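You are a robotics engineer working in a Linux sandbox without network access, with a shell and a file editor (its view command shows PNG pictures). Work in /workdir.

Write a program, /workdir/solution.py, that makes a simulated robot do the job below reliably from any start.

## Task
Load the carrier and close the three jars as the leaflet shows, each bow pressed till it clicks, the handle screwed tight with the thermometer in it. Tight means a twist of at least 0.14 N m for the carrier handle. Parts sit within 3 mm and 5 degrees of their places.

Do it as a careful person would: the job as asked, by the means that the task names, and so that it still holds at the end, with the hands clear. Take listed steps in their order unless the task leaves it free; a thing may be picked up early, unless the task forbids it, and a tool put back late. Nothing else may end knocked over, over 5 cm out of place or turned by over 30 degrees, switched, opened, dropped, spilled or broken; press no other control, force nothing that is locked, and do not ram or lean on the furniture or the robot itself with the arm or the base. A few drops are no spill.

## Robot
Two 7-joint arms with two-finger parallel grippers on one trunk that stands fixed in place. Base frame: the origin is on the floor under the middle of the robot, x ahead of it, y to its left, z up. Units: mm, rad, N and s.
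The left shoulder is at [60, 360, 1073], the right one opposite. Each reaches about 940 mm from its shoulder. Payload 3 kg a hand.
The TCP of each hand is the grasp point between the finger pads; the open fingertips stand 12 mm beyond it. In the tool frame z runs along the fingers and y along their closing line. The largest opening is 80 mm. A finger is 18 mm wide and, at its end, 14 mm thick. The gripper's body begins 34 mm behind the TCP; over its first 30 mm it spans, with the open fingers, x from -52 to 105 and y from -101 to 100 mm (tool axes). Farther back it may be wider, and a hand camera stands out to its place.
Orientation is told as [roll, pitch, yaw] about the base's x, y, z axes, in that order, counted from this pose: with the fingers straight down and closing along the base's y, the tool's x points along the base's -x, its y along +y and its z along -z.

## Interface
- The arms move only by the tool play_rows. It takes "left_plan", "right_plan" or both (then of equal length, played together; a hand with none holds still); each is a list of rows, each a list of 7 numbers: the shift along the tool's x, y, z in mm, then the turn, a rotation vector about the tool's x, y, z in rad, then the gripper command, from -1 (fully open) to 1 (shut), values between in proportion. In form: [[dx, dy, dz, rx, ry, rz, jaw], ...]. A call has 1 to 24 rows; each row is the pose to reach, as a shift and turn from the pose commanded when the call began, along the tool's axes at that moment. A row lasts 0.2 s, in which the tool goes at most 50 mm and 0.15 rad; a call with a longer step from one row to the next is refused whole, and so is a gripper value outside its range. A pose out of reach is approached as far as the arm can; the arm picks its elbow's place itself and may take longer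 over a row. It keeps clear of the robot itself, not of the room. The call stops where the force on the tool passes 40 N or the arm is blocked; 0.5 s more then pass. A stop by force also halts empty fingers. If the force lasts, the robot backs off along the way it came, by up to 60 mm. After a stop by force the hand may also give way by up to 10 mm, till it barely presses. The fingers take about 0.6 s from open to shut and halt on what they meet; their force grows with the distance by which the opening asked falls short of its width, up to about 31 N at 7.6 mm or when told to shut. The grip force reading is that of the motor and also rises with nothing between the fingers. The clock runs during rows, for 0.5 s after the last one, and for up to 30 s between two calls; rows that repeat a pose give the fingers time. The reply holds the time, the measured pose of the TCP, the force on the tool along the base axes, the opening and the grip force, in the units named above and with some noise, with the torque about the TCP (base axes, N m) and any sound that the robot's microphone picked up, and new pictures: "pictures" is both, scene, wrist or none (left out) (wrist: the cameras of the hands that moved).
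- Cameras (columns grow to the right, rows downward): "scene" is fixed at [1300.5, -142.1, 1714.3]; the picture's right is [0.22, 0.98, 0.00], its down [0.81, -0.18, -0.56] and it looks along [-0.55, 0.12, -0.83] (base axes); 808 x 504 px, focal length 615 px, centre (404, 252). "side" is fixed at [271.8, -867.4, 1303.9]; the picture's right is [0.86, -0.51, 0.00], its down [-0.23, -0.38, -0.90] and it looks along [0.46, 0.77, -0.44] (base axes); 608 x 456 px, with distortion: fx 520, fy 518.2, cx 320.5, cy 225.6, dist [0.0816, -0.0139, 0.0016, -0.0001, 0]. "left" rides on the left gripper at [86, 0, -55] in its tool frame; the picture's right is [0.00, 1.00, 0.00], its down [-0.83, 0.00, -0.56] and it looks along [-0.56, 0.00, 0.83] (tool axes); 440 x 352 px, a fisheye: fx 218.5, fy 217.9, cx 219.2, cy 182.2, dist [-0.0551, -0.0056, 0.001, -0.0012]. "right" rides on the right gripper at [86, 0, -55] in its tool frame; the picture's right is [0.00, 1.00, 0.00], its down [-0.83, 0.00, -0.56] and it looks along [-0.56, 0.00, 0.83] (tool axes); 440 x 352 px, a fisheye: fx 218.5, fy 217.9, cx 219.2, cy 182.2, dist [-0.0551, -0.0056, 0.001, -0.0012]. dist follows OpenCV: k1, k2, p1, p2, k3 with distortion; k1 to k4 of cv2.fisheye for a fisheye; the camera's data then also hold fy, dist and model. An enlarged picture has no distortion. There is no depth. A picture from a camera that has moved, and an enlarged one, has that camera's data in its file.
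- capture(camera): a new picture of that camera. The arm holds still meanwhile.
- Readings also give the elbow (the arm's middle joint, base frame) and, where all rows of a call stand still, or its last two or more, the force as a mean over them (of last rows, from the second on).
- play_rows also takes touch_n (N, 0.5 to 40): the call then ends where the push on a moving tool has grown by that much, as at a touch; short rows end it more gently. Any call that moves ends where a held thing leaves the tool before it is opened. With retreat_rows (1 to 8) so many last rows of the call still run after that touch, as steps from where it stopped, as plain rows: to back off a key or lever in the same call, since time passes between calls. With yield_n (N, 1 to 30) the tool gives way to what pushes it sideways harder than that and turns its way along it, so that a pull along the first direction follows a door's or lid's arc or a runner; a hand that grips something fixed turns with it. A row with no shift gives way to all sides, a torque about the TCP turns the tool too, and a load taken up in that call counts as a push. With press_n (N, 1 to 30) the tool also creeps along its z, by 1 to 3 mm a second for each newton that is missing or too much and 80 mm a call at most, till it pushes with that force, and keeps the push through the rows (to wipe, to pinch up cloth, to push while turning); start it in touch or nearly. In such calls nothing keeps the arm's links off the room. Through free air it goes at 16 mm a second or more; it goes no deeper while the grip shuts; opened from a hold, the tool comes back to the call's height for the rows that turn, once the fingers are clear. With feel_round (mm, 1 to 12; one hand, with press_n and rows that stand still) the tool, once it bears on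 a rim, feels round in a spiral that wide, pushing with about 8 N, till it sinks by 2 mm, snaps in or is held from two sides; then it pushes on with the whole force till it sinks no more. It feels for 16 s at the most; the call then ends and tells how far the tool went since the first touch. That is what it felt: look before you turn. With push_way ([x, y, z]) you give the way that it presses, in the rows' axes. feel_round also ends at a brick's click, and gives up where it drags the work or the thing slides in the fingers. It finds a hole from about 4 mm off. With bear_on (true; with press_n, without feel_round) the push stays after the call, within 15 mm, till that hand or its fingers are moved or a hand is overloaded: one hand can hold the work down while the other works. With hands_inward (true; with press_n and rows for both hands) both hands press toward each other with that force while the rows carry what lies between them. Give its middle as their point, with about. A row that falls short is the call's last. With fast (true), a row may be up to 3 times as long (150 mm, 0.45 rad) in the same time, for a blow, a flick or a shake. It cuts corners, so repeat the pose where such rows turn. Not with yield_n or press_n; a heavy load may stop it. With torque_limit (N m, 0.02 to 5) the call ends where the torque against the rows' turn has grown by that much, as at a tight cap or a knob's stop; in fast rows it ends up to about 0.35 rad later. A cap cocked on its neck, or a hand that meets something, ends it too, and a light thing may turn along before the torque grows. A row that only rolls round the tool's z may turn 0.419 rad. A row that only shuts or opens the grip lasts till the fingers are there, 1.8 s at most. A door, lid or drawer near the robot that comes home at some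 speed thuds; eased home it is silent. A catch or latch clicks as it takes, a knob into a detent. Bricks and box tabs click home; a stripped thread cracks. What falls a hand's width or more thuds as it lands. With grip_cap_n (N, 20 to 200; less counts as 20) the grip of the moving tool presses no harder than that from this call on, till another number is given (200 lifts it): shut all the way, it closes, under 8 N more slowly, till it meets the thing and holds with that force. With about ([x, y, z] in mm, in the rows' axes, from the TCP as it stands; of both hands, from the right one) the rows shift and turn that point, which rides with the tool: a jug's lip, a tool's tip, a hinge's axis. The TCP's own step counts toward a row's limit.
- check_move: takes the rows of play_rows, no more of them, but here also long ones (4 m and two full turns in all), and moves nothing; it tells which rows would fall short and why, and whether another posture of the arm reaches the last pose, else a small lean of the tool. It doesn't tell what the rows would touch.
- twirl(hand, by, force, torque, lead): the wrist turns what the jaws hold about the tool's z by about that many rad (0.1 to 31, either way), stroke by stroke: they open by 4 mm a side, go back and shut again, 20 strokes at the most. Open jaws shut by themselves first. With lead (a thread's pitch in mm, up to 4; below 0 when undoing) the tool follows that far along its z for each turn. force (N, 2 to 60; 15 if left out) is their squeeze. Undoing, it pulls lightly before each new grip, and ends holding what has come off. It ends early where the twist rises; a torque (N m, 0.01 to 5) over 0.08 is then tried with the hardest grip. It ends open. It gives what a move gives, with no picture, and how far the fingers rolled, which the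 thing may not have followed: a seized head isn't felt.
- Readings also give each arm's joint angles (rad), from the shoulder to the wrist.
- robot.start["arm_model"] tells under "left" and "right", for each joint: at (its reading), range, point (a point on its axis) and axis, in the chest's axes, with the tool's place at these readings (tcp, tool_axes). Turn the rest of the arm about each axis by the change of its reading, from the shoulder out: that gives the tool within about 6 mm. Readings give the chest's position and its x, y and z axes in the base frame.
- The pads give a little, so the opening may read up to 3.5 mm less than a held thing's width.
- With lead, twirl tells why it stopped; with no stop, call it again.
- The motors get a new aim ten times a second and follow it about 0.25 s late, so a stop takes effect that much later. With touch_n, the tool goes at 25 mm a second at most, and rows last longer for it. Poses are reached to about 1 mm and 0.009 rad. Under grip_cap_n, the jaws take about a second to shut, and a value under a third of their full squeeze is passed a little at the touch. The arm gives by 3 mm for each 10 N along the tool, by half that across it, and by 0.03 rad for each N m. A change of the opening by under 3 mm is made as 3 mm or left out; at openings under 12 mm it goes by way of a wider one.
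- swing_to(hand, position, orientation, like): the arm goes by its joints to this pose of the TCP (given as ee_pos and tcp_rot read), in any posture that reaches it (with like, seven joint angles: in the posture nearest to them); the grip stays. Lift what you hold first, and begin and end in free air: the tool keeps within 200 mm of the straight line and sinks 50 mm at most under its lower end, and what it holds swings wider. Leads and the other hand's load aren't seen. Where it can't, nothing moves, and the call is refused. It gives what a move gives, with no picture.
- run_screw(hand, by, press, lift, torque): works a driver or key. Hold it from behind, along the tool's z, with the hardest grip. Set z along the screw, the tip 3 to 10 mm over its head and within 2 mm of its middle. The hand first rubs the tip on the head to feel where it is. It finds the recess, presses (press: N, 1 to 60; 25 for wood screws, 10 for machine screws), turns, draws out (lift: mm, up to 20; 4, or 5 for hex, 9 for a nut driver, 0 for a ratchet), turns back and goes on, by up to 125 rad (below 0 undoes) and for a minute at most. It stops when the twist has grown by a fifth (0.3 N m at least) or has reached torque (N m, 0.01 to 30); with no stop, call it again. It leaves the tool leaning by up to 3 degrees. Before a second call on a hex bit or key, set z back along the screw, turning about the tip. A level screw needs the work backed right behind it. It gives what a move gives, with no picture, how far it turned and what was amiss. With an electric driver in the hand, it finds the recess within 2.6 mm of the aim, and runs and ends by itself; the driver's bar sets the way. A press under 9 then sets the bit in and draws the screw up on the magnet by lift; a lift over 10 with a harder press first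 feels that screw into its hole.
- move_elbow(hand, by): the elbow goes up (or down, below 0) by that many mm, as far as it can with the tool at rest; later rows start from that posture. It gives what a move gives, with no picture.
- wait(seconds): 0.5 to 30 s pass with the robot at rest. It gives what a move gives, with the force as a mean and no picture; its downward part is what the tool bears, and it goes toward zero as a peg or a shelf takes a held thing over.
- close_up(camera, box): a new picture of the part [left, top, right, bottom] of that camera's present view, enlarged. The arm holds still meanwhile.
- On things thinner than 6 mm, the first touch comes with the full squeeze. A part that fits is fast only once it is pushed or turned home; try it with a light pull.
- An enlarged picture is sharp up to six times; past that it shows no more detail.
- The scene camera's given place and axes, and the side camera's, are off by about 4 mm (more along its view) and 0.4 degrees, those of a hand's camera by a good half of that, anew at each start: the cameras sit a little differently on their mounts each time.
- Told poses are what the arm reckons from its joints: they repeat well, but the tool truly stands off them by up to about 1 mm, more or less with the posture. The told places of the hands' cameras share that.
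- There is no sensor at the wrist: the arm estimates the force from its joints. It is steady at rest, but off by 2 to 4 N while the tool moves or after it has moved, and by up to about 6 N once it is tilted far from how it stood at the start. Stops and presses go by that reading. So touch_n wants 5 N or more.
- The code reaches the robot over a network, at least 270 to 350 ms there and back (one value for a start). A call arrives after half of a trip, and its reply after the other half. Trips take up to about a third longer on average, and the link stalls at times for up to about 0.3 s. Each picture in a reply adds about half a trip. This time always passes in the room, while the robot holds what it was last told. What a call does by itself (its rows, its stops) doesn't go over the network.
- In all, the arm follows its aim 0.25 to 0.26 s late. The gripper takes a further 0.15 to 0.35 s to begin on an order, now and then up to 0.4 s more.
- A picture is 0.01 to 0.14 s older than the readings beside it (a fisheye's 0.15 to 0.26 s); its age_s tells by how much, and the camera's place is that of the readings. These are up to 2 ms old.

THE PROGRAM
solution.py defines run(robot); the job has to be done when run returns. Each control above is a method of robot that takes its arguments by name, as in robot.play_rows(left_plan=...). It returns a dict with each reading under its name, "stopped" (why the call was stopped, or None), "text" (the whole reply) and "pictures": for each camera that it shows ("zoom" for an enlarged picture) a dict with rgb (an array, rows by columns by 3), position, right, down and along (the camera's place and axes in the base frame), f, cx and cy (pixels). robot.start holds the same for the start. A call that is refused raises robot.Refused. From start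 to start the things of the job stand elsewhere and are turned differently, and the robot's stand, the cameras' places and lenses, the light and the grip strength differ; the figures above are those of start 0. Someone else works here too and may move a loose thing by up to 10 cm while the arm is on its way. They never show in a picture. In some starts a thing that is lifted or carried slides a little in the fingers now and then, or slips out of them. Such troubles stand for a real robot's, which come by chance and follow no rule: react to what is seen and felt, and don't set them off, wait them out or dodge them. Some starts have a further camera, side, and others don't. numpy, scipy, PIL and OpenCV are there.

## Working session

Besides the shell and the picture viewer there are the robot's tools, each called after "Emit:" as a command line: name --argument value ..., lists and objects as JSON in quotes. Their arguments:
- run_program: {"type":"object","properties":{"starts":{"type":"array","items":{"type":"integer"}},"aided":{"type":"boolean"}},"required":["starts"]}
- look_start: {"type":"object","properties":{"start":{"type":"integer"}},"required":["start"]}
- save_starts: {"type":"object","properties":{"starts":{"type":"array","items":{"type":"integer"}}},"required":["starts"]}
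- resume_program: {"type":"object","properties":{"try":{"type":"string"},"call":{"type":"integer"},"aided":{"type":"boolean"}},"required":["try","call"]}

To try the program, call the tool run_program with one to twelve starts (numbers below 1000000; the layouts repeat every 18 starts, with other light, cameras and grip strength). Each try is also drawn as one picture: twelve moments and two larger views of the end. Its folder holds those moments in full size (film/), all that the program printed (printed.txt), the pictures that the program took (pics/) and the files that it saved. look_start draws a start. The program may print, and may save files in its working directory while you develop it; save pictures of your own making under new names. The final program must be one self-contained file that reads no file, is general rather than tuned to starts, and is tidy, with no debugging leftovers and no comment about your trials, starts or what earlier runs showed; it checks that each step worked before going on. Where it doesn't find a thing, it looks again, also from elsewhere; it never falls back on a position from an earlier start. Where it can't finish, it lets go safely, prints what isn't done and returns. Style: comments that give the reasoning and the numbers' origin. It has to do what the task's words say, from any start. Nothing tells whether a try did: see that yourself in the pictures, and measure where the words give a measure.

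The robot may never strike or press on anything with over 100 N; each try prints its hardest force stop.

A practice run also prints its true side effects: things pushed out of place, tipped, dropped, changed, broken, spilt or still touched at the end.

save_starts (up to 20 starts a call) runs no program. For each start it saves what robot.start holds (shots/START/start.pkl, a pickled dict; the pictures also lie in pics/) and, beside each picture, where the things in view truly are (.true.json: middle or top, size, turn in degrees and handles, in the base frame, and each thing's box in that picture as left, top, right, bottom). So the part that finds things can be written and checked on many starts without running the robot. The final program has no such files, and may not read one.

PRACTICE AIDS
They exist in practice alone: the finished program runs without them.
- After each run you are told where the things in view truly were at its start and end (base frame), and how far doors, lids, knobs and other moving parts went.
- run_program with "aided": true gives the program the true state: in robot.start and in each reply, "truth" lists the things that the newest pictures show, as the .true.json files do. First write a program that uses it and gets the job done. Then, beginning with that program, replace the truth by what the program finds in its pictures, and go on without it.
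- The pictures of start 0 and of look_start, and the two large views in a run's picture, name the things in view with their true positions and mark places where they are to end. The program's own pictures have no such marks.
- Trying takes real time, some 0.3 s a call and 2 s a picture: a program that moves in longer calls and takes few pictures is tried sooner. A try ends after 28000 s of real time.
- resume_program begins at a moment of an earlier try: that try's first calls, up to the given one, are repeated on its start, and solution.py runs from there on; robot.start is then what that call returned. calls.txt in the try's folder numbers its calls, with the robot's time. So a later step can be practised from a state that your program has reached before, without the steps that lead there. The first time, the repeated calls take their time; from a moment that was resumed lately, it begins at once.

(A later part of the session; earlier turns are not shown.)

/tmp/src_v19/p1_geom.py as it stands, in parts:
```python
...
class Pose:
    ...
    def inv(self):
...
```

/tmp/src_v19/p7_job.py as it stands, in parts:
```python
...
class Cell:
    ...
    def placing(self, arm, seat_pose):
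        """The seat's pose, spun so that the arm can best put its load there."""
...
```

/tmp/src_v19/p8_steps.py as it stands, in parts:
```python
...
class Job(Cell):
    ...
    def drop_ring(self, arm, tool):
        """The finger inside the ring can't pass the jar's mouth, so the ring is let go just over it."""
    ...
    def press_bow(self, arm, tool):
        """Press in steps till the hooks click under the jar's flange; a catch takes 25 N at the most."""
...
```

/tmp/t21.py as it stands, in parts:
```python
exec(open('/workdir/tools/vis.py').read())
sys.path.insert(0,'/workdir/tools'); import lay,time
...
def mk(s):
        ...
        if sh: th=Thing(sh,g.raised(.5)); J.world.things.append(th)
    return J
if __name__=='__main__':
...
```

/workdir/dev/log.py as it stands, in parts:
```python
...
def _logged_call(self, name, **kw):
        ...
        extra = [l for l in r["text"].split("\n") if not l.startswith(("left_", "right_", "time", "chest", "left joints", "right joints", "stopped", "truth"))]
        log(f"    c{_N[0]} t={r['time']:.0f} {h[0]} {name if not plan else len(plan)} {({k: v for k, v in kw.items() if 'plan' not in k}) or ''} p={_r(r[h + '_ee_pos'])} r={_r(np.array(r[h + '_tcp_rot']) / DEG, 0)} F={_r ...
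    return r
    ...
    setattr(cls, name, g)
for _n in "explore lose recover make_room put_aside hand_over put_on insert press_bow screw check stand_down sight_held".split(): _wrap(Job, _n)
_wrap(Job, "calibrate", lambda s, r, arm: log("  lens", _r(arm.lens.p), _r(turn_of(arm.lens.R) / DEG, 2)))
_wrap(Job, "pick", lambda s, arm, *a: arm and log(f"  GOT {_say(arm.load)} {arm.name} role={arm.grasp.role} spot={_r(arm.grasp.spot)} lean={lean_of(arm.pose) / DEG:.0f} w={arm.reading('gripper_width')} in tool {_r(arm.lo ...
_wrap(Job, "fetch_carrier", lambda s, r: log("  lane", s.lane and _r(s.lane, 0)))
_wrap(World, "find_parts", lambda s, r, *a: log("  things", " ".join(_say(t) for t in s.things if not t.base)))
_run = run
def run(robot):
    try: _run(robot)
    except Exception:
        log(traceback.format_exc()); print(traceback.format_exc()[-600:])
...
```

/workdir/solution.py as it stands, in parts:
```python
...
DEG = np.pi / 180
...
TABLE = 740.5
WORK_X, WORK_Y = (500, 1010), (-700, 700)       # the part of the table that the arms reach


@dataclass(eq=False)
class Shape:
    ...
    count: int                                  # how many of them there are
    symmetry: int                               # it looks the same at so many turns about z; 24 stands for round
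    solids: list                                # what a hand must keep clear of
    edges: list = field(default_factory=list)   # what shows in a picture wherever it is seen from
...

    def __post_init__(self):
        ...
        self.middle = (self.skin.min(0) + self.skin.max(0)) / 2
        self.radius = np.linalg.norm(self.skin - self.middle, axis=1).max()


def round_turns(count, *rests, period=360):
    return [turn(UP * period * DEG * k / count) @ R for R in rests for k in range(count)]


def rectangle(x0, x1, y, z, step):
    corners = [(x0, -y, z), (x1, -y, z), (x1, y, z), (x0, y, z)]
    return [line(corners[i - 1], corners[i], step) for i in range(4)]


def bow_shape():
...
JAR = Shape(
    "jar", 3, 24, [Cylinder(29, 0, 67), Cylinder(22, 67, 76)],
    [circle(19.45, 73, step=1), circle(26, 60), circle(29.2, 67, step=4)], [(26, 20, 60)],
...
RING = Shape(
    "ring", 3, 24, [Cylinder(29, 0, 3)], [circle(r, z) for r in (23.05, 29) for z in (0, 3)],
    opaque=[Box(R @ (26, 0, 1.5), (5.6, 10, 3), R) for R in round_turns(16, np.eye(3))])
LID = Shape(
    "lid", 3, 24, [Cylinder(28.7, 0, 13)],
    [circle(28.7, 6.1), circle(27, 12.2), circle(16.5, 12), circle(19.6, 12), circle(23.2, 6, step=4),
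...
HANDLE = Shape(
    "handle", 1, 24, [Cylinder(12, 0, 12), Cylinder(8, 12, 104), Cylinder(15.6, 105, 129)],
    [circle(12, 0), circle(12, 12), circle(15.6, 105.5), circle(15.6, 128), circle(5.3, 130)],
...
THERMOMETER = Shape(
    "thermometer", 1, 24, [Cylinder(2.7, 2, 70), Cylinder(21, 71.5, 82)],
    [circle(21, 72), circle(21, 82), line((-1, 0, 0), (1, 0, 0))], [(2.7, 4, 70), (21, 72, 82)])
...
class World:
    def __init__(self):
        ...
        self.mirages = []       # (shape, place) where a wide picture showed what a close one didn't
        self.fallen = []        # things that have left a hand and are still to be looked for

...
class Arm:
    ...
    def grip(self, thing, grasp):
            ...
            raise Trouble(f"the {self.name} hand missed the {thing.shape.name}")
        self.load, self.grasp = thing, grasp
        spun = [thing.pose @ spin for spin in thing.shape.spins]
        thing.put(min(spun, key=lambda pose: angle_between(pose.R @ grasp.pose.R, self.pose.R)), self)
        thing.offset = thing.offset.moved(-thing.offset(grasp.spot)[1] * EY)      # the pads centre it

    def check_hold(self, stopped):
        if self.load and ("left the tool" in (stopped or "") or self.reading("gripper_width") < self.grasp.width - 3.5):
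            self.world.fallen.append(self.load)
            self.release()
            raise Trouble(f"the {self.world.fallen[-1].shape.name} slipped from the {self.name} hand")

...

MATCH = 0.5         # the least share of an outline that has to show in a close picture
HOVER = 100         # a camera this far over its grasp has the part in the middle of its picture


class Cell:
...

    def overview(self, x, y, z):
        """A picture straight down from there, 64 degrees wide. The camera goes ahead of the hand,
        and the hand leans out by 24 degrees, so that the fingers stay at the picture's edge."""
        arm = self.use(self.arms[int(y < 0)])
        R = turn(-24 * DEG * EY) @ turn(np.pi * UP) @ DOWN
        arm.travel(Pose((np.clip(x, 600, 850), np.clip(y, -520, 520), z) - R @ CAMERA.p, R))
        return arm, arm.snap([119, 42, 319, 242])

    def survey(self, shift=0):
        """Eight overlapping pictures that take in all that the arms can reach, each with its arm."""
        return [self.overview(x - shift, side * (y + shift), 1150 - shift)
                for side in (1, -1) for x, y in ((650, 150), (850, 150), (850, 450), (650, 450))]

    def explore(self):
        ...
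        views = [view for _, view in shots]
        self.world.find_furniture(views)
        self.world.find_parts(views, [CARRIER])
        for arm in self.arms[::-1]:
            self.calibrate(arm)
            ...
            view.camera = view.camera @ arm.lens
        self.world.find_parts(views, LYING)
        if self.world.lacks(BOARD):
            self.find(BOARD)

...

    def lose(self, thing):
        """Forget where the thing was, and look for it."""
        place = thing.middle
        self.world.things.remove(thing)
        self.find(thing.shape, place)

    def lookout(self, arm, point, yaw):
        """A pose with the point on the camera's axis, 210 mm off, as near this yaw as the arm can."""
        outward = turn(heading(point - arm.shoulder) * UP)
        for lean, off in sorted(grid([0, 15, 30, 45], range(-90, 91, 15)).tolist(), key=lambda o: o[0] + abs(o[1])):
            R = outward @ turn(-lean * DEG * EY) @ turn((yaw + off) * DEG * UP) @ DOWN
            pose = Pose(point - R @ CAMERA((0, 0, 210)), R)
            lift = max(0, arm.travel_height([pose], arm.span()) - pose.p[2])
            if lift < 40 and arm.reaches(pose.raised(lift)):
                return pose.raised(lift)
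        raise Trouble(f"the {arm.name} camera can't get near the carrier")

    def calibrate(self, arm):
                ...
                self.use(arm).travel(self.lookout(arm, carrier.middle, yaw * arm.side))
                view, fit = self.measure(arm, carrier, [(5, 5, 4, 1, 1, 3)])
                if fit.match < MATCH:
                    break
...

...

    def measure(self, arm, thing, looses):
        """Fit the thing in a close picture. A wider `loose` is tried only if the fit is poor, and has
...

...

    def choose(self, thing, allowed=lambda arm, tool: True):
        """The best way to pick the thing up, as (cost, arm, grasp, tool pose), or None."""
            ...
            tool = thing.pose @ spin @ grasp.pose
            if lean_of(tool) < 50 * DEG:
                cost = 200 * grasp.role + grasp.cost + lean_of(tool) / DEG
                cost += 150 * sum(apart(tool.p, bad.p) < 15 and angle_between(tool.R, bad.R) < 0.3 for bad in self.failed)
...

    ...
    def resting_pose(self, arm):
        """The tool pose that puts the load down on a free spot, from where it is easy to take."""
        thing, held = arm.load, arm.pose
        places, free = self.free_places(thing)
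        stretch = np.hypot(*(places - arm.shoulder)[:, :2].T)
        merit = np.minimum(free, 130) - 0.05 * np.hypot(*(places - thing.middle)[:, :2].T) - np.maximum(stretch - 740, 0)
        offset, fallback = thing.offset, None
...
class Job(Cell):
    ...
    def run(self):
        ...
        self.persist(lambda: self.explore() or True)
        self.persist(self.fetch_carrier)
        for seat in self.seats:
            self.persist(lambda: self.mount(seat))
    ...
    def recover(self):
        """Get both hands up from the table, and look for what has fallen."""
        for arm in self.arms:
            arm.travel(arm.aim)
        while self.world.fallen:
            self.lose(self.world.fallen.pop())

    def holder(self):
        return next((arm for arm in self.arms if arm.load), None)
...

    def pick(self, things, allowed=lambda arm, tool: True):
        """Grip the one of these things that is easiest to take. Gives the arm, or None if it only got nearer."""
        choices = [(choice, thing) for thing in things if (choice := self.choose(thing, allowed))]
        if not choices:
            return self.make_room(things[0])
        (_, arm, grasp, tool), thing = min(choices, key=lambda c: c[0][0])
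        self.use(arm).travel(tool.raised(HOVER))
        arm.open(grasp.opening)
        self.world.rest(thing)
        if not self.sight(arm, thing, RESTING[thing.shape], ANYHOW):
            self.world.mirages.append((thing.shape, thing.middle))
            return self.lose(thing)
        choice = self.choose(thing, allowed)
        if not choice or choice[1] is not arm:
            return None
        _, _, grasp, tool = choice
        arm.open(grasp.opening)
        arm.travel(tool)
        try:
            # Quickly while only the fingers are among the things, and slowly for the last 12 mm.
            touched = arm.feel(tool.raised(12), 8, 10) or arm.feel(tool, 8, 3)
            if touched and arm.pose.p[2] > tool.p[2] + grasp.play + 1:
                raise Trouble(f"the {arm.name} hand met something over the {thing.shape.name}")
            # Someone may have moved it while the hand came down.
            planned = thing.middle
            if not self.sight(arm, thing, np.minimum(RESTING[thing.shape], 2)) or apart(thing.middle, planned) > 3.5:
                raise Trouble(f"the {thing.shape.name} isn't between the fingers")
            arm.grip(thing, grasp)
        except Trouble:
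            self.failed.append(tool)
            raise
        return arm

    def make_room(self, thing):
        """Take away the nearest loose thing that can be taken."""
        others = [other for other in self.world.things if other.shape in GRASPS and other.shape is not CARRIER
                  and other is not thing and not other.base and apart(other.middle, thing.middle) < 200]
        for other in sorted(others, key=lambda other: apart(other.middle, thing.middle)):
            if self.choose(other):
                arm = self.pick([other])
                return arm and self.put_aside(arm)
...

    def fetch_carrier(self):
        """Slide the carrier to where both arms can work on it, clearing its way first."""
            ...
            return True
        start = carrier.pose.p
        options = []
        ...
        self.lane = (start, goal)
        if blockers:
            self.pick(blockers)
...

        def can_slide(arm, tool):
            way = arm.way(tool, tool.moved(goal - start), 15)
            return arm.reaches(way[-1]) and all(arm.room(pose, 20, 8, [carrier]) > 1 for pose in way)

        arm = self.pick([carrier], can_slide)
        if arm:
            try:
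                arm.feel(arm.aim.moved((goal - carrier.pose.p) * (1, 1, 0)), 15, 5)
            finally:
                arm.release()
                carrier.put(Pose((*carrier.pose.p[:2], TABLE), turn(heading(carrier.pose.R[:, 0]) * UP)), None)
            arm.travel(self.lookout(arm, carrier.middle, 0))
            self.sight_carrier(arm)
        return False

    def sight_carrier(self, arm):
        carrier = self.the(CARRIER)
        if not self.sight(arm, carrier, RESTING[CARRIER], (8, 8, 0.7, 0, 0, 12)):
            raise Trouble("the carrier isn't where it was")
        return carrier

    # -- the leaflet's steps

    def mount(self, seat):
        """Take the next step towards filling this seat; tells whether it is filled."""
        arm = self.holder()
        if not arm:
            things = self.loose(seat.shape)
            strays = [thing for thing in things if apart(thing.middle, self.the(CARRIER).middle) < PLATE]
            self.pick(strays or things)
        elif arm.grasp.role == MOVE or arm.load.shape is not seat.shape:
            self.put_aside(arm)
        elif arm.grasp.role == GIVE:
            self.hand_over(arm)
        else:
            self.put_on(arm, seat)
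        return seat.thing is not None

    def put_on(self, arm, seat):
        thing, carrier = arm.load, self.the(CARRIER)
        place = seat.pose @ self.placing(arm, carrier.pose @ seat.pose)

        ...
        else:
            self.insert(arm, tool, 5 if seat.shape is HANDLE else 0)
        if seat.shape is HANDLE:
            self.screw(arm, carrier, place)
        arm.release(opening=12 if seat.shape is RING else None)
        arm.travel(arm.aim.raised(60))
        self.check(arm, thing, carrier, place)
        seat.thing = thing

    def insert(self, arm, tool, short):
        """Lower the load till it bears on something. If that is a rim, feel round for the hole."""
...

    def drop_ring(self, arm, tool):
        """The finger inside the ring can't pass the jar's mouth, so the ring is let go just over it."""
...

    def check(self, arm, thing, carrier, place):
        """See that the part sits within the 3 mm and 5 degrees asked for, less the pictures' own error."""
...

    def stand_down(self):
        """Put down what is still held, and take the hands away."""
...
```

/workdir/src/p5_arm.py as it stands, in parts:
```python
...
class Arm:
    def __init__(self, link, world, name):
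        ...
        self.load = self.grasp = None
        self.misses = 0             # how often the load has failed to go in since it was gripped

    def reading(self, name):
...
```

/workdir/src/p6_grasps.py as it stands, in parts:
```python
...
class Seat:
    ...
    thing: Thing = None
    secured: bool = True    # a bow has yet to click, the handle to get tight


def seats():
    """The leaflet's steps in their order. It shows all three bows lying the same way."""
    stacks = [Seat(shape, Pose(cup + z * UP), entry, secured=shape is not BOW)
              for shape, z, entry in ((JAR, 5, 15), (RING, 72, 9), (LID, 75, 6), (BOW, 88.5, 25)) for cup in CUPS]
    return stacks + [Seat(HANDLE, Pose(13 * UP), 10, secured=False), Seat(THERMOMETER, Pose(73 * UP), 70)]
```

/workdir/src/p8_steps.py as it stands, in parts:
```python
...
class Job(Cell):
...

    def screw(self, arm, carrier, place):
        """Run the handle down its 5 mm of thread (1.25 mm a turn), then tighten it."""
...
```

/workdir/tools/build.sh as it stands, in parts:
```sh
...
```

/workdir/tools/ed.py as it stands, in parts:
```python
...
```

```bash
cd /workdir && python3 - <<'E'
import sys; sys.path.insert(0,'/workdir/tools')
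from ed import *
sub('p2','''        self.radius = np.linalg.norm(self.skin - self.middle, axis=1).max()
''','''        self.radius = np.linalg.norm(self.skin - self.middle, axis=1).max()

    def spun_like(self, pose, R):
        """Of the poses that look the same as this one, that which is turned most like R."""
        return min((pose @ spin for spin in self.spins), key=lambda spun: angle_between(spun.R, R))

    def askew(self, a, b):
        """The angle between two poses, as far as it shows."""
        if self.symmetry == ROUND:
            return np.linalg.norm(shortest_turn(a.R[:, 2], b.R[:, 2]))
        return angle_between(self.spun_like(a, b.R).R, b.R)
''','''    symmetry: int                               # it looks the same at so many turns about z; 24 stands for round
''','''    symmetry: int                               # it looks the same at so many turns about z
''','''the arms reach
''','''the arms reach
ROUND = 24                                      # a round part is gripped and placed at so many turns about its axis
''','"jar", 3, 24','"jar", 3, ROUND','"ring", 3, 24','"ring", 3, ROUND','"lid", 3, 24','"lid", 3, ROUND','"handle", 1, 24','"handle", 1, ROUND','"thermometer", 1, 24','"thermometer", 1, ROUND')
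sub('p5','''        spun = [thing.pose @ spin for spin in thing.shape.spins]
        thing.put(min(spun, key=lambda pose: angle_between(pose.R @ grasp.pose.R, self.pose.R)), self)
''','''        thing.put(thing.shape.spun_like(thing.pose, self.pose.R @ grasp.pose.R.T), self)
''','''        self.misses = 0             # how often the load has failed to go in since it was gripped''','''        self.tries = 0              # how often the load has been brought to its place since it was gripped''',
'''        self.misses = 0
''','','self.load, self.grasp = thing, grasp','self.load, self.grasp, self.tries = thing, grasp, 0')
sub('p7','''MATCH = 0.5         # the least share of an outline that has to show in a close picture
''','''MATCH = 0.5         # the least share of an outline that has to show in a close picture
GOOD_MATCH = 0.75   # with this share no other pose needs to be tried
''')
between('p7','    def overview(','    def survey(','''    def overview(self, x, y, z):
        """A picture straight down from there, 64 degrees wide. The camera goes ahead of the hand,
        and the hand leans out by 24 degrees, so that the fingers stay at the picture's edge."""
        arm = self.use(self.arms[int(y < 0)])
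        eye = np.array([np.clip(x, 600, 850), np.clip(y, -520, 520), z])
        outward = arm.side * max(0, arm.side * heading(eye - arm.shoulder))     # spares the last joint
        R = turn(outward * UP) @ turn(-24 * DEG * EY) @ turn(np.pi * UP) @ DOWN
        goal = Pose(eye - R @ CAMERA.p, R)
        arm.glide(arm.aim.raised(max(0, goal.p[2] - arm.aim.p[2])), goal)
        return arm, arm.snap([119, 42, 319, 242])

''')
sub('p7','''        self.world.find_parts(views, LYING)
''','''        self.world.find_furniture(views)
        self.world.find_parts(views, LYING)
''')
between('p7','    def lose(','    def lookout(','''    def lose(self, thing):
        """Forget where the thing was, and look for it. What stands in the carrier has moved with it."""
        known = self.world.things
        self.world.things = [other for other in known if thing not in (other, other.base)]
        try:
            self.find(thing.shape, thing.middle)
        finally:
            if thing.shape is CARRIER:
                for found in self.world.all(CARRIER):
                    thing.put(CARRIER.spun_like(found.pose, thing.pose.R), None)
                self.world.things = known

''')
sub('p7','''the {arm.name} camera can't get near the carrier")
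''','''the {arm.name} camera can't get near enough")

    def visit(self, thing):
        """Bring the nearer camera close to the thing; gives its arm."""
        arm = self.use(self.arms[int(thing.middle[1] < 0)])
        arm.travel(self.lookout(arm, thing.middle, 0))
        return arm
''','''                view, fit = self.measure(arm, carrier, [(5, 5, 4, 1, 1, 3)])
''','''                view, fit_from = self.gaze(arm, carrier)
                fit = fit_from(carrier.pose, (5, 5, 4, 1, 1, 3))
''')
between('p7','    def measure(','    def choose(','''    def gaze(self, arm, thing):
        """Take a close picture. Gives it, and a function that fits the thing in it near a pose."""
        shape, middle = thing.shape, thing.middle
        view = arm.look(middle + (thing.skin - middle) * (1 + 8 / shape.radius))
        screens = self.world.screens(but=thing) + arm.screens(True) + self.other(arm).screens(False)
        pivot = thing.base.grasp.spot if thing.base in self.arms else shape.middle
        spin_shows = [1] * 5 + [shape.symmetry != ROUND]
        return view, lambda pose, loose: track(view, shape, pose, np.multiply(loose, spin_shows), pivot, screens)

    def sight(self, arm, thing, loose, looser):
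        """Correct the thing's pose by a close picture; tells whether it showed there.
        A looser fit has more ways to match by chance, so it has to do clearly better."""
        fit_from = self.gaze(arm, thing)[1]
        fit = fit_from(thing.pose, loose)
        if fit.match < GOOD_MATCH:
            other = fit_from(thing.pose, looser)
            fit = other if other.match > max(fit.match, MATCH) + 0.12 else fit
        if fit.match >= MATCH:
            thing.put(fit.pose, thing.base)
        return fit.match >= MATCH

    def sight_lying(self, arm, thing):
        """The same for a thing that lies about, most likely flat. If it doesn't show, it is searched for."""
        fit_from = self.gaze(arm, thing)[1]

        def resting(pose):
            return [fit_from(rest, at_rest(thing.shape, rest)) for rest in self.world.rests(thing, pose)]

        fits = resting(thing.pose)
        if all(fit.match < GOOD_MATCH for fit in fits):
            anyhow = fit_from(thing.pose, ANYHOW)
            sunk = max(0, TABLE - anyhow.pose(thing.shape.skin)[:, 2].min())
            fits += resting(anyhow.pose) + [Fit(anyhow.pose.raised(sunk), anyhow.match - 0.12)]
        fit = max(fits, key=lambda fit: fit.match)
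        if fit.match >= MATCH:
            thing.put(fit.pose, None)
        else:
            self.world.mirages.append((thing.shape, thing.middle))
            self.lose(thing)
        return fit.match >= MATCH

    def sight_held(self, arm, thing):
        """See how the thing lies in the hand that holds it. If the picture doesn't tell, the grasp does."""
        across = np.abs(thing.offset.R)
        loose = np.concatenate([IN_HAND[:3] @ across, IN_HAND[3:] @ across])
        loose[:3] += thing.base is not arm      # the two arms' readings differ by about a millimetre
        self.sight(arm, thing, loose, 2.5 * loose)

    def sight_carrier(self, arm):
        carrier = self.the(CARRIER)
        if not self.sight(arm, carrier, (3, 3, 0.7, 0, 0, 2), (8, 8, 0.7, 0, 0, 12)):
            self.world.astray.append(carrier)
            raise Trouble("the carrier isn't where it was")
        return carrier

''')
sub('p7','''            if lean_of(tool) < 50 * DEG:
''','''            if 2 * DEG < abs(tool.R[2, 1]) < 12 * DEG:      # on a part that lies a little aslant, the pads stay level
                closing = tool.R[:, 1]
                tool = tool.turned(shortest_turn(closing, closing * (1, 1, 0)), (thing.pose @ spin)(grasp.spot))
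            if lean_of(tool) < 48 * DEG:
''','''        thing, held = arm.load, arm.pose
''','''        thing, held = arm.load, arm.pose
        if thing.shape is THERMOMETER and arm.grasp.role == PLACE:      # it can't stand, so it is laid down
            held = held.turned(60 * DEG * held.R[:, 1], thing.middle)
''')
sub('p4','''        self.fallen = []        # things that have left a hand and are still to be looked for''','''        self.astray = []        # things that have left a hand or their place and are still to be looked for''')
sub('p5','''            self.world.fallen.append(self.load)''','''            self.world.astray.append(self.load)''','self.world.fallen[-1]','self.world.astray[-1]')
sub('p8','''        self.persist(self.fetch_carrier)
''','','''            arm.travel(arm.aim)
        while self.world.fallen:
            self.lose(self.world.fallen.pop())
''','''            arm.travel(arm.aim)
            arm.straighten()
        while self.world.astray:
            self.lose(self.world.astray.pop())
''','and look for what has fallen','and look for what has gone astray')
between('p8','    def pick(','    def make_room','''    def pick(self, things, allowed=lambda arm, tool: True):
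        """Grip the one of these things that is easiest to take. Gives the arm, or None if it only got nearer."""
        choices = [(choice, thing) for thing in things if (choice := self.choose(thing, allowed))]
        if not choices:
            thing = things[0]
            if self.sight_lying(self.visit(thing), thing) and not self.choose(thing, allowed):
                self.make_room(thing)
            return None
        (_, arm, grasp, tool), thing = min(choices, key=lambda c: c[0][0])
        self.use(arm).travel(tool.raised(HOVER))
        arm.open(grasp.opening)
        choice = self.sight_lying(arm, thing) and self.choose(thing, allowed)
        if not choice or choice[1] is not arm:
            return None
        _, _, grasp, tool = choice
        arm.open(grasp.opening)
        arm.travel(tool)
        try:
            # Quickly while only the fingers are among the things, and slowly for the last 12 mm.
            touched = arm.feel(tool.raised(12), 8, 10) or arm.feel(tool, 8, 3)
            if touched and arm.pose.p[2] > tool.p[2] + grasp.play + 1:
                raise Trouble(f"the {arm.name} hand met something over the {thing.shape.name}")
            self.centre_on(arm, thing)
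            arm.grip(thing, grasp)
        except Trouble:
            self.failed.append(tool)
            raise
        return arm

    def centre_on(self, arm, thing):
        """A last look before the grip, as someone may have moved the thing while the hand came down.
        From so near less of its outline matches, but at an empty place under 0.3 does."""
        fit = self.gaze(arm, thing)[1](thing.pose, np.minimum(at_rest(thing.shape, thing.pose), 2))
        shift = (fit.pose(thing.pose.local(arm.aim.p)) - arm.aim.p) * (1, 1, 0)
        if fit.match < 0.35 or np.linalg.norm(shift) > 4:
            raise Trouble(f"the {thing.shape.name} isn't between the fingers")
        if fit.match >= MATCH:
            thing.put(fit.pose, None)
            if np.linalg.norm(shift) > 1.5:
                arm.feel(arm.aim.moved(shift), 8, 2)

''')
between('p8','    def fetch_carrier(','        start = carrier.pose.p','''    def fetch_carrier(self, carrier):
        """Take the next step towards sliding the carrier to where both arms can work on it."""
''')
between('p8','        if blockers:','    def put_on(','''
        def can_slide(arm, tool):
            way = arm.way(tool, tool.moved(goal - start), 15)
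            moving = [thing for thing in self.world.things if carrier in (thing, thing.base)]
            return arm.reaches(way[-1]) and all(arm.room(pose, 20, 8, moving) > 1 for pose in way)

        if blockers:
            self.pick(blockers)
        elif arm := self.pick([carrier], can_slide):
            try:
                arm.feel(arm.aim.moved((goal - carrier.pose.p) * (1, 1, 0)), 15, 5)
            finally:
                arm.release()
                carrier.put(Pose((*carrier.pose.p[:2], TABLE), turn(heading(carrier.pose.R[:, 0]) * UP)), None)
            arm.travel(self.lookout(arm, carrier.middle, 0))
            self.sight_carrier(arm)

    # -- the leaflet's steps

    def mount(self, seat):
        """Take the next step towards filling this seat; tells whether it is filled."""
        if seat.thing:
            return True
        arm, carrier = self.holder(), self.the(CARRIER)
        # The carrier is slid by an empty cup, so that has to be done before the last jar goes in.
        if seat.shape is JAR and not self.handy(carrier.pose, 5):
            return self.put_aside(arm) if arm else self.fetch_carrier(carrier)
        self.lane = None
        if not arm:
            things = self.loose(seat.shape)
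            strays = [thing for thing in things if apart(thing.middle, carrier.middle) < PLATE]
            if not strays:
                self.pick(things)
            elif self.sight_lying(arm := self.visit(strays[0]), strays[0]) and not self.sits(arm, strays[0]):
                self.pick(strays[:1])
        elif arm.grasp.role == MOVE or arm.load.shape is not seat.shape or arm.tries == 2:
            self.put_aside(arm)
        elif arm.grasp.role == GIVE:
            self.hand_over(arm)
        else:
            self.put_on(arm, seat)
        return False

''')
sub('p8','''        place = seat.pose @ self.placing''','''        arm.tries += 1
        place = seat.pose @ self.placing''','''            self.insert(arm, tool, 5 if seat.shape is HANDLE else 0)
        if seat.shape is HANDLE:
            self.screw(arm, carrier, place)
        arm.release(opening=12 if seat.shape is RING else None)
        arm.travel(arm.aim.raised(60))
        self.check(arm, thing, carrier, place)
        seat.thing = thing
''','''            thread = 5 if seat.shape is HANDLE else 0       # the handle comes to rest where its thread begins
            self.insert(arm, tool.raised(thread), seat.entry - thread)
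        if seat.shape is HANDLE:
            self.screw(arm, carrier, place)
        seat.secured = True
        arm.release(opening=12 if seat.shape is RING else None)
        arm.travel(arm.aim.raised(60))
        thing.put(carrier.pose @ place, None)
        if not (self.sight(arm, thing, (1.5, 1.5, 1, 1, 1, 2), ANYHOW) and self.sits(arm, thing)):
            raise Trouble(f"the {thing.shape.name} doesn't sit right")
''')
between('p8','    def insert(','    def drop_ring','''    def insert(self, arm, tool, entry):
        """Lower the load till it bears on something. If that is the rim of its hole, feel round for the hole."""
        rim = tool.p[2] + min(entry / 2, 7)
        arm.feel(tool.raised(-5), 6, 2)
        if arm.pose.p[2] > rim:
            arm.follow([arm.aim] * 3, press_n=8, feel_round=4)
            arm.glide(arm.aim.raised(0.5))
            arm.feel(arm.aim.raised(tool.p[2] - 5 - arm.aim.p[2]), 6, 2)
        if arm.pose.p[2] > rim:
            raise Trouble(f"the {arm.load.shape.name} doesn't go in")

''')
between('p8','    def check(','    def stand_down','''    def sits(self, arm, thing):
        """Count the part, just sighted, as mounted if it sits within the 3 mm and 5 degrees asked for,
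        less the pictures' own error. A part that has fallen into another empty seat will do there."""
        shape, carrier = thing.shape, self.sight_carrier(arm)
        for seat in self.seats:
            seated = carrier.pose @ seat.pose
            if (seat.shape is shape and seat.secured and not seat.thing and shape.askew(thing.pose, seated) < 4 * DEG
                    and np.linalg.norm(thing.middle - seated(shape.middle)) < 2.5):
                seat.thing = thing
                thing.put(seated, carrier)
                return True
        return False

''')
# dev log
sub('/workdir/dev/log.py',''' w={r[h + '_gripper_width']}",''',''' w={r[h + '_gripper_width']} J={_r(np.array(r[h + '_joint angles'])[[1, 2, 6]])}",''',
'put_on insert press_bow screw check stand_down sight_held','put_on insert press_bow screw sits stand_down sight_held visit',
'''_run = run
def run(robot):
    try: _run(robot)
''','''_wrap(Arm, "straighten") if False else None
def _dump(J):
    T = J.world.things + [t for t in J.world.astray if t not in J.world.things]; flat = lambda P: (P.p, P.R)
    ref = lambda b: None if b is None else b.name if isinstance(b, Arm) else T.index(b)
    gi = lambda g: g and next((s.name, G.index(g)) for s, G in GRASPS.items() if g in G)
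    pickle.dump(dict(things=[(t.shape.name, ref(t.base), flat(t.offset)) for t in T], top=J.world.top, lane=J.lane, astray=[ref(t) for t in J.world.astray],
        seats=[(ref(s.thing), s.secured) for s in J.seats], arms=[(flat(a.aim), a.opening, flat(a.lens), ref(a.load), gi(a.grasp), a.tries) for a in J.arms],
        model=J.link.readings["arm_model"]), open(f"s{_N[0]:04d}.pkl", "wb"))
def _restore(J, file):
    d = pickle.load(open(file, "rb")); SH = {s.name: s for s in (*LYING, LEAFLET)}
    T = J.world.things = [Thing(SH[n], Pose(*o)) for n, _, o in d["things"]]
    ref = lambda b: None if b is None else J.arms[b == "right"] if isinstance(b, str) else T[b]
    for t, (_, b, _) in zip(T, d["things"]): t.base = ref(b)
    J.world.top, J.lane, J.world.astray = d["top"], d["lane"], [ref(t) for t in d["astray"]]
    for s, (t, sec) in zip(J.seats, d["seats"]): s.thing, s.secured = ref(t), sec
    for a, (aim, op, lens, load, g, tries) in zip(J.arms, d["arms"]):
        a.aim, a.opening, a.lens, a.load, a.grasp, a.tries = Pose(*aim), op, Pose(*lens), ref(load), g and GRASPS[SH[g[0]]][g[1]], tries
    return d
for _n in ("mount", "recover"):
    def _g(self, *a, _f=getattr(Job, _n)):
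        _dump(self); return _f(self, *a)
    setattr(Job, _n, _g)
RESUME = None; UNTIL = None
_jobrun = Job.run
def _resumed(self):
    if not RESUME:
        for arm in self.arms: arm.park()
        self.persist(lambda: self.explore() or True)
    else:
        _restore(self, RESUME); _N[0] = int(RESUME[-8:-4])
        if self.world.astray: self.persist(lambda: self.recover() or True)
    for seat in self.seats[:UNTIL]:
        self.persist(lambda: self.mount(seat))
Job.run = _resumed
_run = run
def run(robot):
    if RESUME: robot.start.setdefault("arm_model", pickle.load(open(RESUME, "rb"))["model"])
    try: _run(robot)
''')
sub('/workdir/dev/log.py','_wrap(Arm, "straighten") if False else None\n','')
E
tools/build.sh; python3 -m pyflakes solution.py 2>/dev/null | head; sed -i 's/^    return J$/    J.world.top=cv2.convexHull(np.float32([[520,-750],[1090,-750],[1090,750],[520,750]])); return J/' /tmp/t21.py; cp /tmp/t21.py tools/feas.py; python3 tools/feas.py
```

```text
1686 solution.py
0 CrM Jlp Jlp Jlp Rrp Rrp Rrp Llp Llp LlM20 Blg Blg BlM HrM2 Trg 0.9
1 ClM Jlp Jlp JlM20 Rrp Rrp Rrp Llp Llp Llp Blg Blg BlM Hrg2 TrM15 0.9
2 CrM Jrp Jlp Jlp Rrp Rrp Rrp Llp Llp Llp Blg Blg Brg HrM TrM 1.0
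3 CrM Jrp Jlp JlM40 Rrp Rrp Rrp Llp Llp Llp Blg Blg BlM Hrg6 Trg15 0.9
4 CrM Jlp Jlp Jlp Rrp Rrp Rrp Llp Llp Llp Blg BlM BlM Hrg2 Trg15 1.0
5 CrM Jlp Jlp Jlp Rrp Rrp Rrp Llp Llp LlM20 Blg Blg Blg Hrg2 Trg 0.9
6 CrM Jlp Jlp JlM20 Rrp Rrp Rrp Llp Lrp LlM30 Blg Blg Blg HrM2 Trg 0.9
7 CrM Jlp Jrp Jlp Rrp Rrp Rrp Llp Llp Llp Blg Blg BlM10 Hrg6 Trg 1.0
8 CrM Jlp Jlp Jlp10 Rrp Rrp Rrp Llp Llp LlM30 Blg Blg Blg HrM30 Trg 0.9
9 CrM Jlp Jlp10 JlM30 Rrp Rrp Rrp Lrp Llp Llp Blg Blg Blg Hrg6 Trg15 1.0
10 ClM Jrp Jlp Jlp Rrp Rrp Rrp Llp Llp Llp10 Blg Blg BlM Hrg2 Trg 1.0
11 CrM Jlp Jrp Jlp Rrp Rrp Rrp Llp Llp LlM30 Blg Blg BlM Hrg2 Trg15 1.0
12 CrM Jlp Jlp JlM30 Rrp Rrp Rrp Lrp Llp LlM40 Blg Blg BlM10 Hrg2 Trg 0.9
13 CrM Jlp Jlp Jlp10 Rrp Rrp Rrp Llp Llp LlM30 Blg Blg BlM Hrg16 Trg 0.9
14 CrM Jlp Jlp Jlp10 Rrp Rrp Rrp Llp Llp10 LrM20 Blg Blg Blg Hrg2 Trg15 0.9
15 CrM Jrp Jlp Jrp Rrp Rrp Rrp Llp Llp Llp Blg Blg BlM10 Hrg6 Trg 1.1
16 CrM Jlp Jrp Jlp Rrp Rrp Rrp Llp Llp Llp10 Blg Blg BlM10 HrM2 Trg 1.1
17 CrM Jlp Jlp JlM20 Rrp Rrp Rrp Lrp Llp Llp10 Blg Blg Brg Hrg2 TrM45 0.9
```

```bash
cd /workdir && python3 - <<'E'
import sys; sys.path.insert(0,'/workdir/tools')
from ed import *
sub('p6','''    secured: bool = True    # a bow has yet to click, the handle to get tight
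''','''    fastened: bool = False  # whether the bow has clicked, or the handle got tight
''',', entry, secured=shape is not BOW)',', entry)',', 10, secured=False)',', 10)')
between('p8','    def mount(','    def insert(','''    def mount(self, seat):
        """Take the next step towards filling this seat; tells whether it is filled."""
        if seat.thing:
            return True
        arm, carrier = self.holder(), self.the(CARRIER)
        # The carrier is slid by an empty cup, so that has to be done before the last jar goes in.
        if seat.shape is JAR and not self.handy(carrier.pose, 5):
            return self.put_aside(arm) if arm else self.fetch_carrier(carrier)
        self.lane = None
        if not arm:
            self.take_next(seat.shape)
        elif arm.load.shape is HANDLE and np.linalg.norm(arm.load.pose.p - carrier.pose(seat.pose.p)) < 9:
            self.screw(arm, seat)
        elif arm.grasp.role == MOVE or arm.load.shape is not seat.shape or arm.tries == 2:
            self.put_aside(arm)
        elif arm.grasp.role == GIVE:
            self.hand_over(arm)
        else:
            self.put_on(arm, seat)
        return False

    def take_next(self, shape):
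        """Pick up a part of this kind. One that lies on the carrier comes first, unless it sits right after all."""
        things = self.loose(shape)
        for thing in things:
            if apart(thing.middle, self.the(CARRIER).middle) < PLATE:
                arm = self.visit(thing)
                if self.sight_lying(arm, thing) and not self.sits(arm, thing):
                    self.pick([thing])
                return
        self.pick(things)

    def put_on(self, arm, seat):
        thing, carrier = arm.load, self.the(CARRIER)
        arm.tries, seat.fastened = arm.tries + 1, False
        place = seat.pose @ self.placing(arm, carrier.pose @ seat.pose)

        def goal():
            return carrier.pose @ place @ thing.offset.inv()

        arm.travel(goal().raised(seat.entry + 20))
        self.sight_carrier(arm)
        self.sight_held(arm, thing)
        tool = goal()
        if not arm.reaches(tool):
            raise Trouble("the carrier has moved out of reach")
        arm.glide(tool.raised(max(arm.aim.p[2] - tool.p[2], seat.entry + 20)))
        if arm.feel(tool.raised(seat.entry + 8), 8, 10):
            raise Trouble(f"the {thing.shape.name} met something over its place")
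        arm.settle(tool.raised(seat.entry + 4))
        if seat.shape is HANDLE:
            return self.insert(arm, tool.raised(THREAD), seat.entry - THREAD)
        if seat.shape is RING:
            self.drop_ring(arm, tool)
        elif seat.shape is BOW:
            self.press_bow(arm, tool)
            seat.fastened = True
        else:
            self.insert(arm, tool, seat.entry)
        arm.release(opening=12 if seat.shape is RING else None)
        self.check(arm, thing, carrier.pose @ place)

''')
between('p8','    def screw(','    def stand_down','''    def screw(self, arm, seat):
        """Run the handle down its thread (1.25 mm a turn), then tighten it."""
        handle, grasp = arm.load, arm.grasp
        try:
            for _ in range(4):
                reply = self.link.call("twirl", hand=arm.name, by=12, force=25, torque=0.2, lead=1.25)
                arm.aim, arm.opening = arm.pose, round(arm.reading("gripper_width"))
                if reply["stopped"]:
                    break
            arm.release()
            # The strokes may have dragged the carrier a little, and left the wrist anywhere in its range.
            arm.travel(arm.aim.raised(40))
            seated = self.sight_carrier(arm).pose @ seat.pose
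            handle.put(seated, None)
            tool = min((seated @ spin @ grasp.pose for spin in HANDLE.spins), key=lambda tool: abs(arm.twist(tool)))
            arm.travel(tool)
            if arm.feel(tool, 8, 5):
                raise Trouble("the hand met something over the handle")
            arm.grip(handle, grasp)
            # 0.5 N m stands well clear of both the 0.14 asked for and the reading's noise (0.1). The push
            # keeps the carrier from turning along.
            seat.fastened = any(arm.follow([arm.aim @ Pose(R=turn(0.03 * k * UP)) for k in range(1, 21)],
                                           press_n=15, torque_limit=0.5) for _ in range(3))
        finally:
            arm.release()       # or the next rise would lift the carrier
        self.check(arm, handle, seated)

    def check(self, arm, thing, seated):
        arm.travel(arm.aim.raised(60))
        thing.put(seated, None)
        if not (self.sight(arm, thing, (1.5, 1.5, 1, 1, 1, 2), ANYHOW) and self.sits(arm, thing)):
            raise Trouble(f"the {thing.shape.name} doesn't sit right")

    def sits(self, arm, thing):
        """Count the part, just sighted, as mounted if it sits within the 3 mm and 5 degrees asked for,
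        less the pictures' own error. A part that has fallen into another empty seat will do there."""
        shape, carrier = thing.shape, self.sight_carrier(arm)
        for seat in self.seats:
            if seat.shape is shape and not seat.thing and (seat.fastened or shape not in (BOW, HANDLE)):
                seated = carrier.pose @ seat.pose
                miss = max(np.linalg.norm(thing.middle - seated(shape.middle)) / 2.5, shape.askew(thing.pose, seated) / (4 * DEG))
                # Pulling at a fastened part would lift what it holds, so that stays even if it is a little off.
                if miss < (3 if seat.fastened else 1):
                    if miss > 1.2:
                        print(f"not right: the {shape.name} is fastened, but sits off its place")
                    seat.thing = thing
                    thing.put(seated, carrier)
                    return True
        return False

''')
sub('p6','''def seats():''','''THREAD = 5      # the handle comes to rest so far over its seat, where its thread begins


def seats():''')
sub('/workdir/dev/log.py','s.secured) for','s.fastened) for','s.thing, s.secured','s.thing, s.fastened','screw sits','screw check')
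E
tools/build.sh; cat > /tmp/x1.py <<'E'

def run(robot):
    J = Job.__new__(Job); robot.start.setdefault("arm_model", pickle.load(open("/workdir/shots/1/start.pkl","rb"))["arm_model"]); J.__init__(robot)
    for a in J.arms: print(a.name, a.reading("joint angles"), a.pose.p)
    for a in J.arms:
        try: a.straighten()
        except Trouble as t: print(t)
        print(a.name, a.reading("joint angles"), a.pose.p, J.link.readings["text"][:100])
        a.park(); print(a.name, a.reading("joint angles"), a.pose.p)
E
tools/build.sh /tmp/x1.py; sed -n 370,378p runs/019_start1/calls.txt | cut -c1-200
```

```text
1701 solution.py
1710 solution.py
370 728.4 s play_rows
371 730.1 s play_rows
372 730.5 s close_up
373 732.1 s play_rows
374 734.8 s play_rows
375 737.8 s play_rows
376 738.2 s close_up
377 740.5 s play_rows
378 742.4 s play_rows
```

Emit:
resume_program --try "019_start1" --call 375

```text
start 1: the program ran to its end; ended at 752 s after 4 calls; force stops 0; side effects: none; picture: runs/022_start1/film.png
truly, at the start (base frame, mm): jar carrier middle [777.0, 34.0, 751.0], turned -167.0 degrees; small jar of apricots middle [582.0, 498.0, 778.0], turned 27.0 degrees; rubber ring middle [630.0, -204.0, 758.0], turned -75.0 degrees; glass lid middle [679.0, 335.0, 746.0], turned -172.0 degrees; small jar of apricots middle [833.0, 196.0, 778.0], turned -102.0 degrees; rubber ring middle [717.0, -181.0, 758.0], turned -75.0 degrees; glass lid middle [792.0, 299.0, 746.0], turned 133.0 degrees; small jar of apricots middle [918.0, 380.0, 778.0], turned -106.0 degrees; rubber ring middle [805.0, -159.0, 758.0], turned -75.0 degrees; glass lid middle [610.0, 44.0, 746.0], turned 13.0 degrees; dial thermometer middle [889.0, -254.0, 769.0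], turned -15.0 degrees; spring bow middle [571.0, 308.0, 746.0], turned -100.0 degrees; spring bow middle [697.0, 214.0, 746.0], turned 89.0 degrees; spring bow middle [794.0, 479.0, 746.0], turned -137.0 degrees; carrier handle middle [657.0, -333.0, 762.0], turned -75.0 degrees; draining board middle [731.0, -235.0, 765.0], turned -75.0 degrees
truly, at the end (base frame, mm): jar carrier middle [692.0, -5.0, 751.0], turned -162.0 degrees; small jar of apricots middle [637.0, 7.0, 783.0], turned -15.0 degrees; rubber ring middle [637.0, 7.0, 813.0], turned -86.0 degrees; glass lid middle [637.0, 7.0, 821.0], turned -168.0 degrees; small jar of apricots middle [708.0, -58.0, 783.0], turned -98.0 degrees; rubber ring middle [708.0, -59.0, 813.0], turned -71.0 degrees; glass lid middle [708.0, -58.0, 821.0], turned 136.0 degrees; small jar of apricots middle [730.0, 37.0, 783.0], turned -178.0 degrees; rubber ring middle [729.0, 37.0, 813.0], turned -71.0 degrees; glass lid middle [729.0, 37.0, 821.0], turned 76.0 degrees; dial thermometer middle [893.0, -255.0, 769.0], turned -15.0 degrees; spring bow middle [708.0, -58.0, 824.0], turned -103.0 degrees; spring bow middle [637.0, 7.0, 824.0], turned 78.0 degrees; spring bow middle [781.0, 480.0, 746.0], turned -93.0 degrees; carrier handle middle [657.0, -333.0, 762.0], turned -75.0 degrees; draining board middle [731.0, -235.0, 765.0], turned -75.0 degrees
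left [-2.864, -1.119, 2.513, 1.283, 0.688, 0.96, -3.641] [787.  477.9 774.7]
right [0.691, -0.845, -0.948, 2.73, -0.745, 1.124, -1.248] [ 399.9 -450.2 1000.3]
left [-0.553, 0.199, 0.253, 2.009, -0.065, 0.939, -1.841] [ 620.5  539.8 1000.3] time: 744.8
left_ee_pos: [620.5, 539.8, 1000.3]
left_tcp_rot: [0.0, 0.002, -1.574]
left_wrist_force:
left [-0.553, 0.199, 0.253, 2.009, -0.065, 0.939, -1.841] [ 620.5  539.8 1000.3]
right [0.691, -0.845, -0.948, 2.73, -0.745, 1.124, -1.248] [ 399.9 -450.2 1000.3] time: 744.8
left_ee_pos: [620.5, 539.8, 1000.3]
left_tcp_rot: [0.0, 0.002, -1.574]
left_wrist_force:
right [-0.81, 0.222, 0.522, 2.009, -0.136, 0.942, -1.792] [ 620.5 -540.   999.7]
```

```bash
cd /workdir && tools/build.sh
```

```text
1701 solution.py
```

Emit:
run_program --starts '[13]'

```text
start 13: the program ran to its end; ended at 142 s after 46 calls; force stops 0; side effects: none; picture: runs/023_start13/film.png
truly, at the start (base frame, mm): jar carrier middle [759.0, 43.0, 751.0], turned -87.0 degrees; small jar of apricots middle [629.0, 405.0, 778.0], turned 17.0 degrees; rubber ring middle [641.0, -144.0, 758.0], turned -91.0 degrees; glass lid middle [603.0, 156.0, 746.0], turned 74.0 degrees; small jar of apricots middle [759.0, 221.0, 778.0], turned -70.0 degrees; rubber ring middle [731.0, -146.0, 758.0], turned -91.0 degrees; glass lid middle [919.0, 373.0, 746.0], turned 129.0 degrees; small jar of apricots middle [849.0, 221.0, 778.0], turned 166.0 degrees; rubber ring middle [821.0, -147.0, 758.0], turned -91.0 degrees; glass lid middle [826.0, 406.0, 746.0], turned 115.0 degrees; dial thermometer middle [724.0, -387.0, 761.0], turned 59.0 degrees; spring bow middle [584.0, 524.0, 746.0], turned 170.0 degrees; spring bow middle [584.0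, 254.0, 746.0], turned 167.0 degrees; spring bow middle [730.0, 482.0, 746.0], turned -129.0 degrees; carrier handle middle [575.0, -165.0, 758.0], turned 29.0 degrees; draining board middle [730.0, -201.0, 765.0], turned -91.0 degrees
truly, at the end (base frame, mm): jar carrier middle [686.0, 17.0, 751.0], turned -92.0 degrees; small jar of apricots middle [629.0, 405.0, 778.0], turned 17.0 degrees; rubber ring middle [641.0, -144.0, 758.0], turned -91.0 degrees; glass lid middle [603.0, 156.0, 746.0], turned 74.0 degrees; small jar of apricots middle [759.0, 221.0, 778.0], turned -70.0 degrees; rubber ring middle [731.0, -146.0, 758.0], turned -91.0 degrees; glass lid middle [919.0, 373.0, 746.0], turned 129.0 degrees; small jar of apricots middle [849.0, 221.0, 778.0], turned 166.0 degrees; rubber ring middle [821.0, -147.0, 758.0], turned -91.0 degrees; glass lid middle [826.0, 406.0, 746.0], turned 115.0 degrees; dial thermometer middle [724.0, -387.0, 761.0], turned 59.0 degrees; spring bow middle [584.0, 524.0, 746.0], turned 170.0 degrees; spring bow middle [584.0, 254.0, 746.0], turned 167.0 degrees; spring bow middle [730.0, 482.0, 746.0], turned -129.0 degrees; carrier handle middle [575.0, -165.0, 758.0], turned 29.0 degrees; draining board middle [730.0, -201.0, 765.0], turned -91.0 degrees

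  File "solution.py", line 1693, in <lambda>
    self.persist(lambda: self.mount(seat))
                         ~~~~~~~~~~^^^^^^
  File "solution.py", line 1681, in _g
    _dump(self); return _f(self, *a)
                        ~~^^^^^^^^^^
  File "solution.py", line 1456, in mount
    return self.put_aside(arm) if arm else self.fetch_carrier(carrier)
                                           ~~~~~~~~~~~~~~~~~~^^^^^^^^^
  File "solution.py", line 1654, in g
    if after: after(self, r, *a)
              ~~~~~^^^^^^^^^^^^^
TypeError: <lambda>() takes 2 positional arguments but 3 were given
```

```bash
cd /workdir && sed -i 's/lambda s, r: log("  lane"/lambda s, r, *a: log("  lane"/' dev/log.py && tools/build.sh && cat > tools/sum.sh <<'E'
#!/bin/bash
# tools/sum.sh RUNPREFIX : troubles and outcome per start
for d in $(ls -d /workdir/runs/$1_start* | sort -V); do echo "== $(basename $d) $(tail -1 $d/printed.txt | cut -c1-120) | maxJ3 $(grep -o 'J=\[[^]]*\]' $d/log.txt | tr -d 'J=[] ' | awk -F, '{a=$2<0?-$2:$2; if(a>m)m=a} END{print m}')"; grep "^TROUBLE\|^Traceback\|^[A-Za-z]*Error" $d/log.txt | cut -c9-150 | head -${2:-5}; done
E
chmod +x tools/sum.sh
```

```text
1701 solution.py
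```

Emit:
run_program --starts '[13]'

```text
start 13: the program ran to its end; ended at 1070 s after 489 calls; force stops 0; side effects: none; picture: runs/024_start13/film.png
truly, at the start (base frame, mm): jar carrier middle [759.0, 43.0, 751.0], turned -87.0 degrees; small jar of apricots middle [629.0, 405.0, 778.0], turned 17.0 degrees; rubber ring middle [641.0, -144.0, 758.0], turned -91.0 degrees; glass lid middle [603.0, 156.0, 746.0], turned 74.0 degrees; small jar of apricots middle [759.0, 221.0, 778.0], turned -70.0 degrees; rubber ring middle [731.0, -146.0, 758.0], turned -91.0 degrees; glass lid middle [919.0, 373.0, 746.0], turned 129.0 degrees; small jar of apricots middle [849.0, 221.0, 778.0], turned 166.0 degrees; rubber ring middle [821.0, -147.0, 758.0], turned -91.0 degrees; glass lid middle [826.0, 406.0, 746.0], turned 115.0 degrees; dial thermometer middle [724.0, -387.0, 761.0], turned 59.0 degrees; spring bow middle [584.0, 524.0, 746.0], turned 170.0 degrees; spring bow middle [584.0, 254.0, 746.0], turned 167.0 degrees; spring bow middle [730.0, 482.0, 746.0], turned -129.0 degrees; carrier handle middle [575.0, -165.0, 758.0], turned 29.0 degrees; draining board middle [730.0, -201.0, 765.0], turned -91.0 degrees
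truly, at the end (base frame, mm): jar carrier middle [691.0, 18.0, 751.0], turned -96.0 degrees; small jar of apricots middle [657.0, -27.0, 783.0], turned -35.0 degrees; rubber ring middle [657.0, -27.0, 813.0], turned -96.0 degrees; glass lid middle [656.0, -27.0, 821.0], turned 84.0 degrees; small jar of apricots middle [747.0, 12.0, 783.0], turned -76.0 degrees; rubber ring middle [746.0, 12.0, 813.0], turned -95.0 degrees; glass lid middle [666.0, 69.0, 821.0], turned -148.0 degrees; small jar of apricots middle [667.0, 69.0, 783.0], turned 160.0 degrees; rubber ring middle [666.0, 68.0, 813.0], turned -100.0 degrees; glass lid middle [746.0, 13.0, 821.0], turned 111.0 degrees; dial thermometer middle [691.0, 19.0, 855.0], turned -176.0 degrees; spring bow middle [747.0, 12.0, 824.0], turned -36.0 degrees; spring bow middle [657.0, -27.0, 824.0], turned -36.0 degrees; spring bow middle [667.0, 69.0, 824.0], turned -36.0 degrees; carrier handle middle [691.0, 18.0, 818.0], turned 172.0 degrees; draining board middle [730.0, -201.0, 765.0], turned -91.0 degrees
done
```

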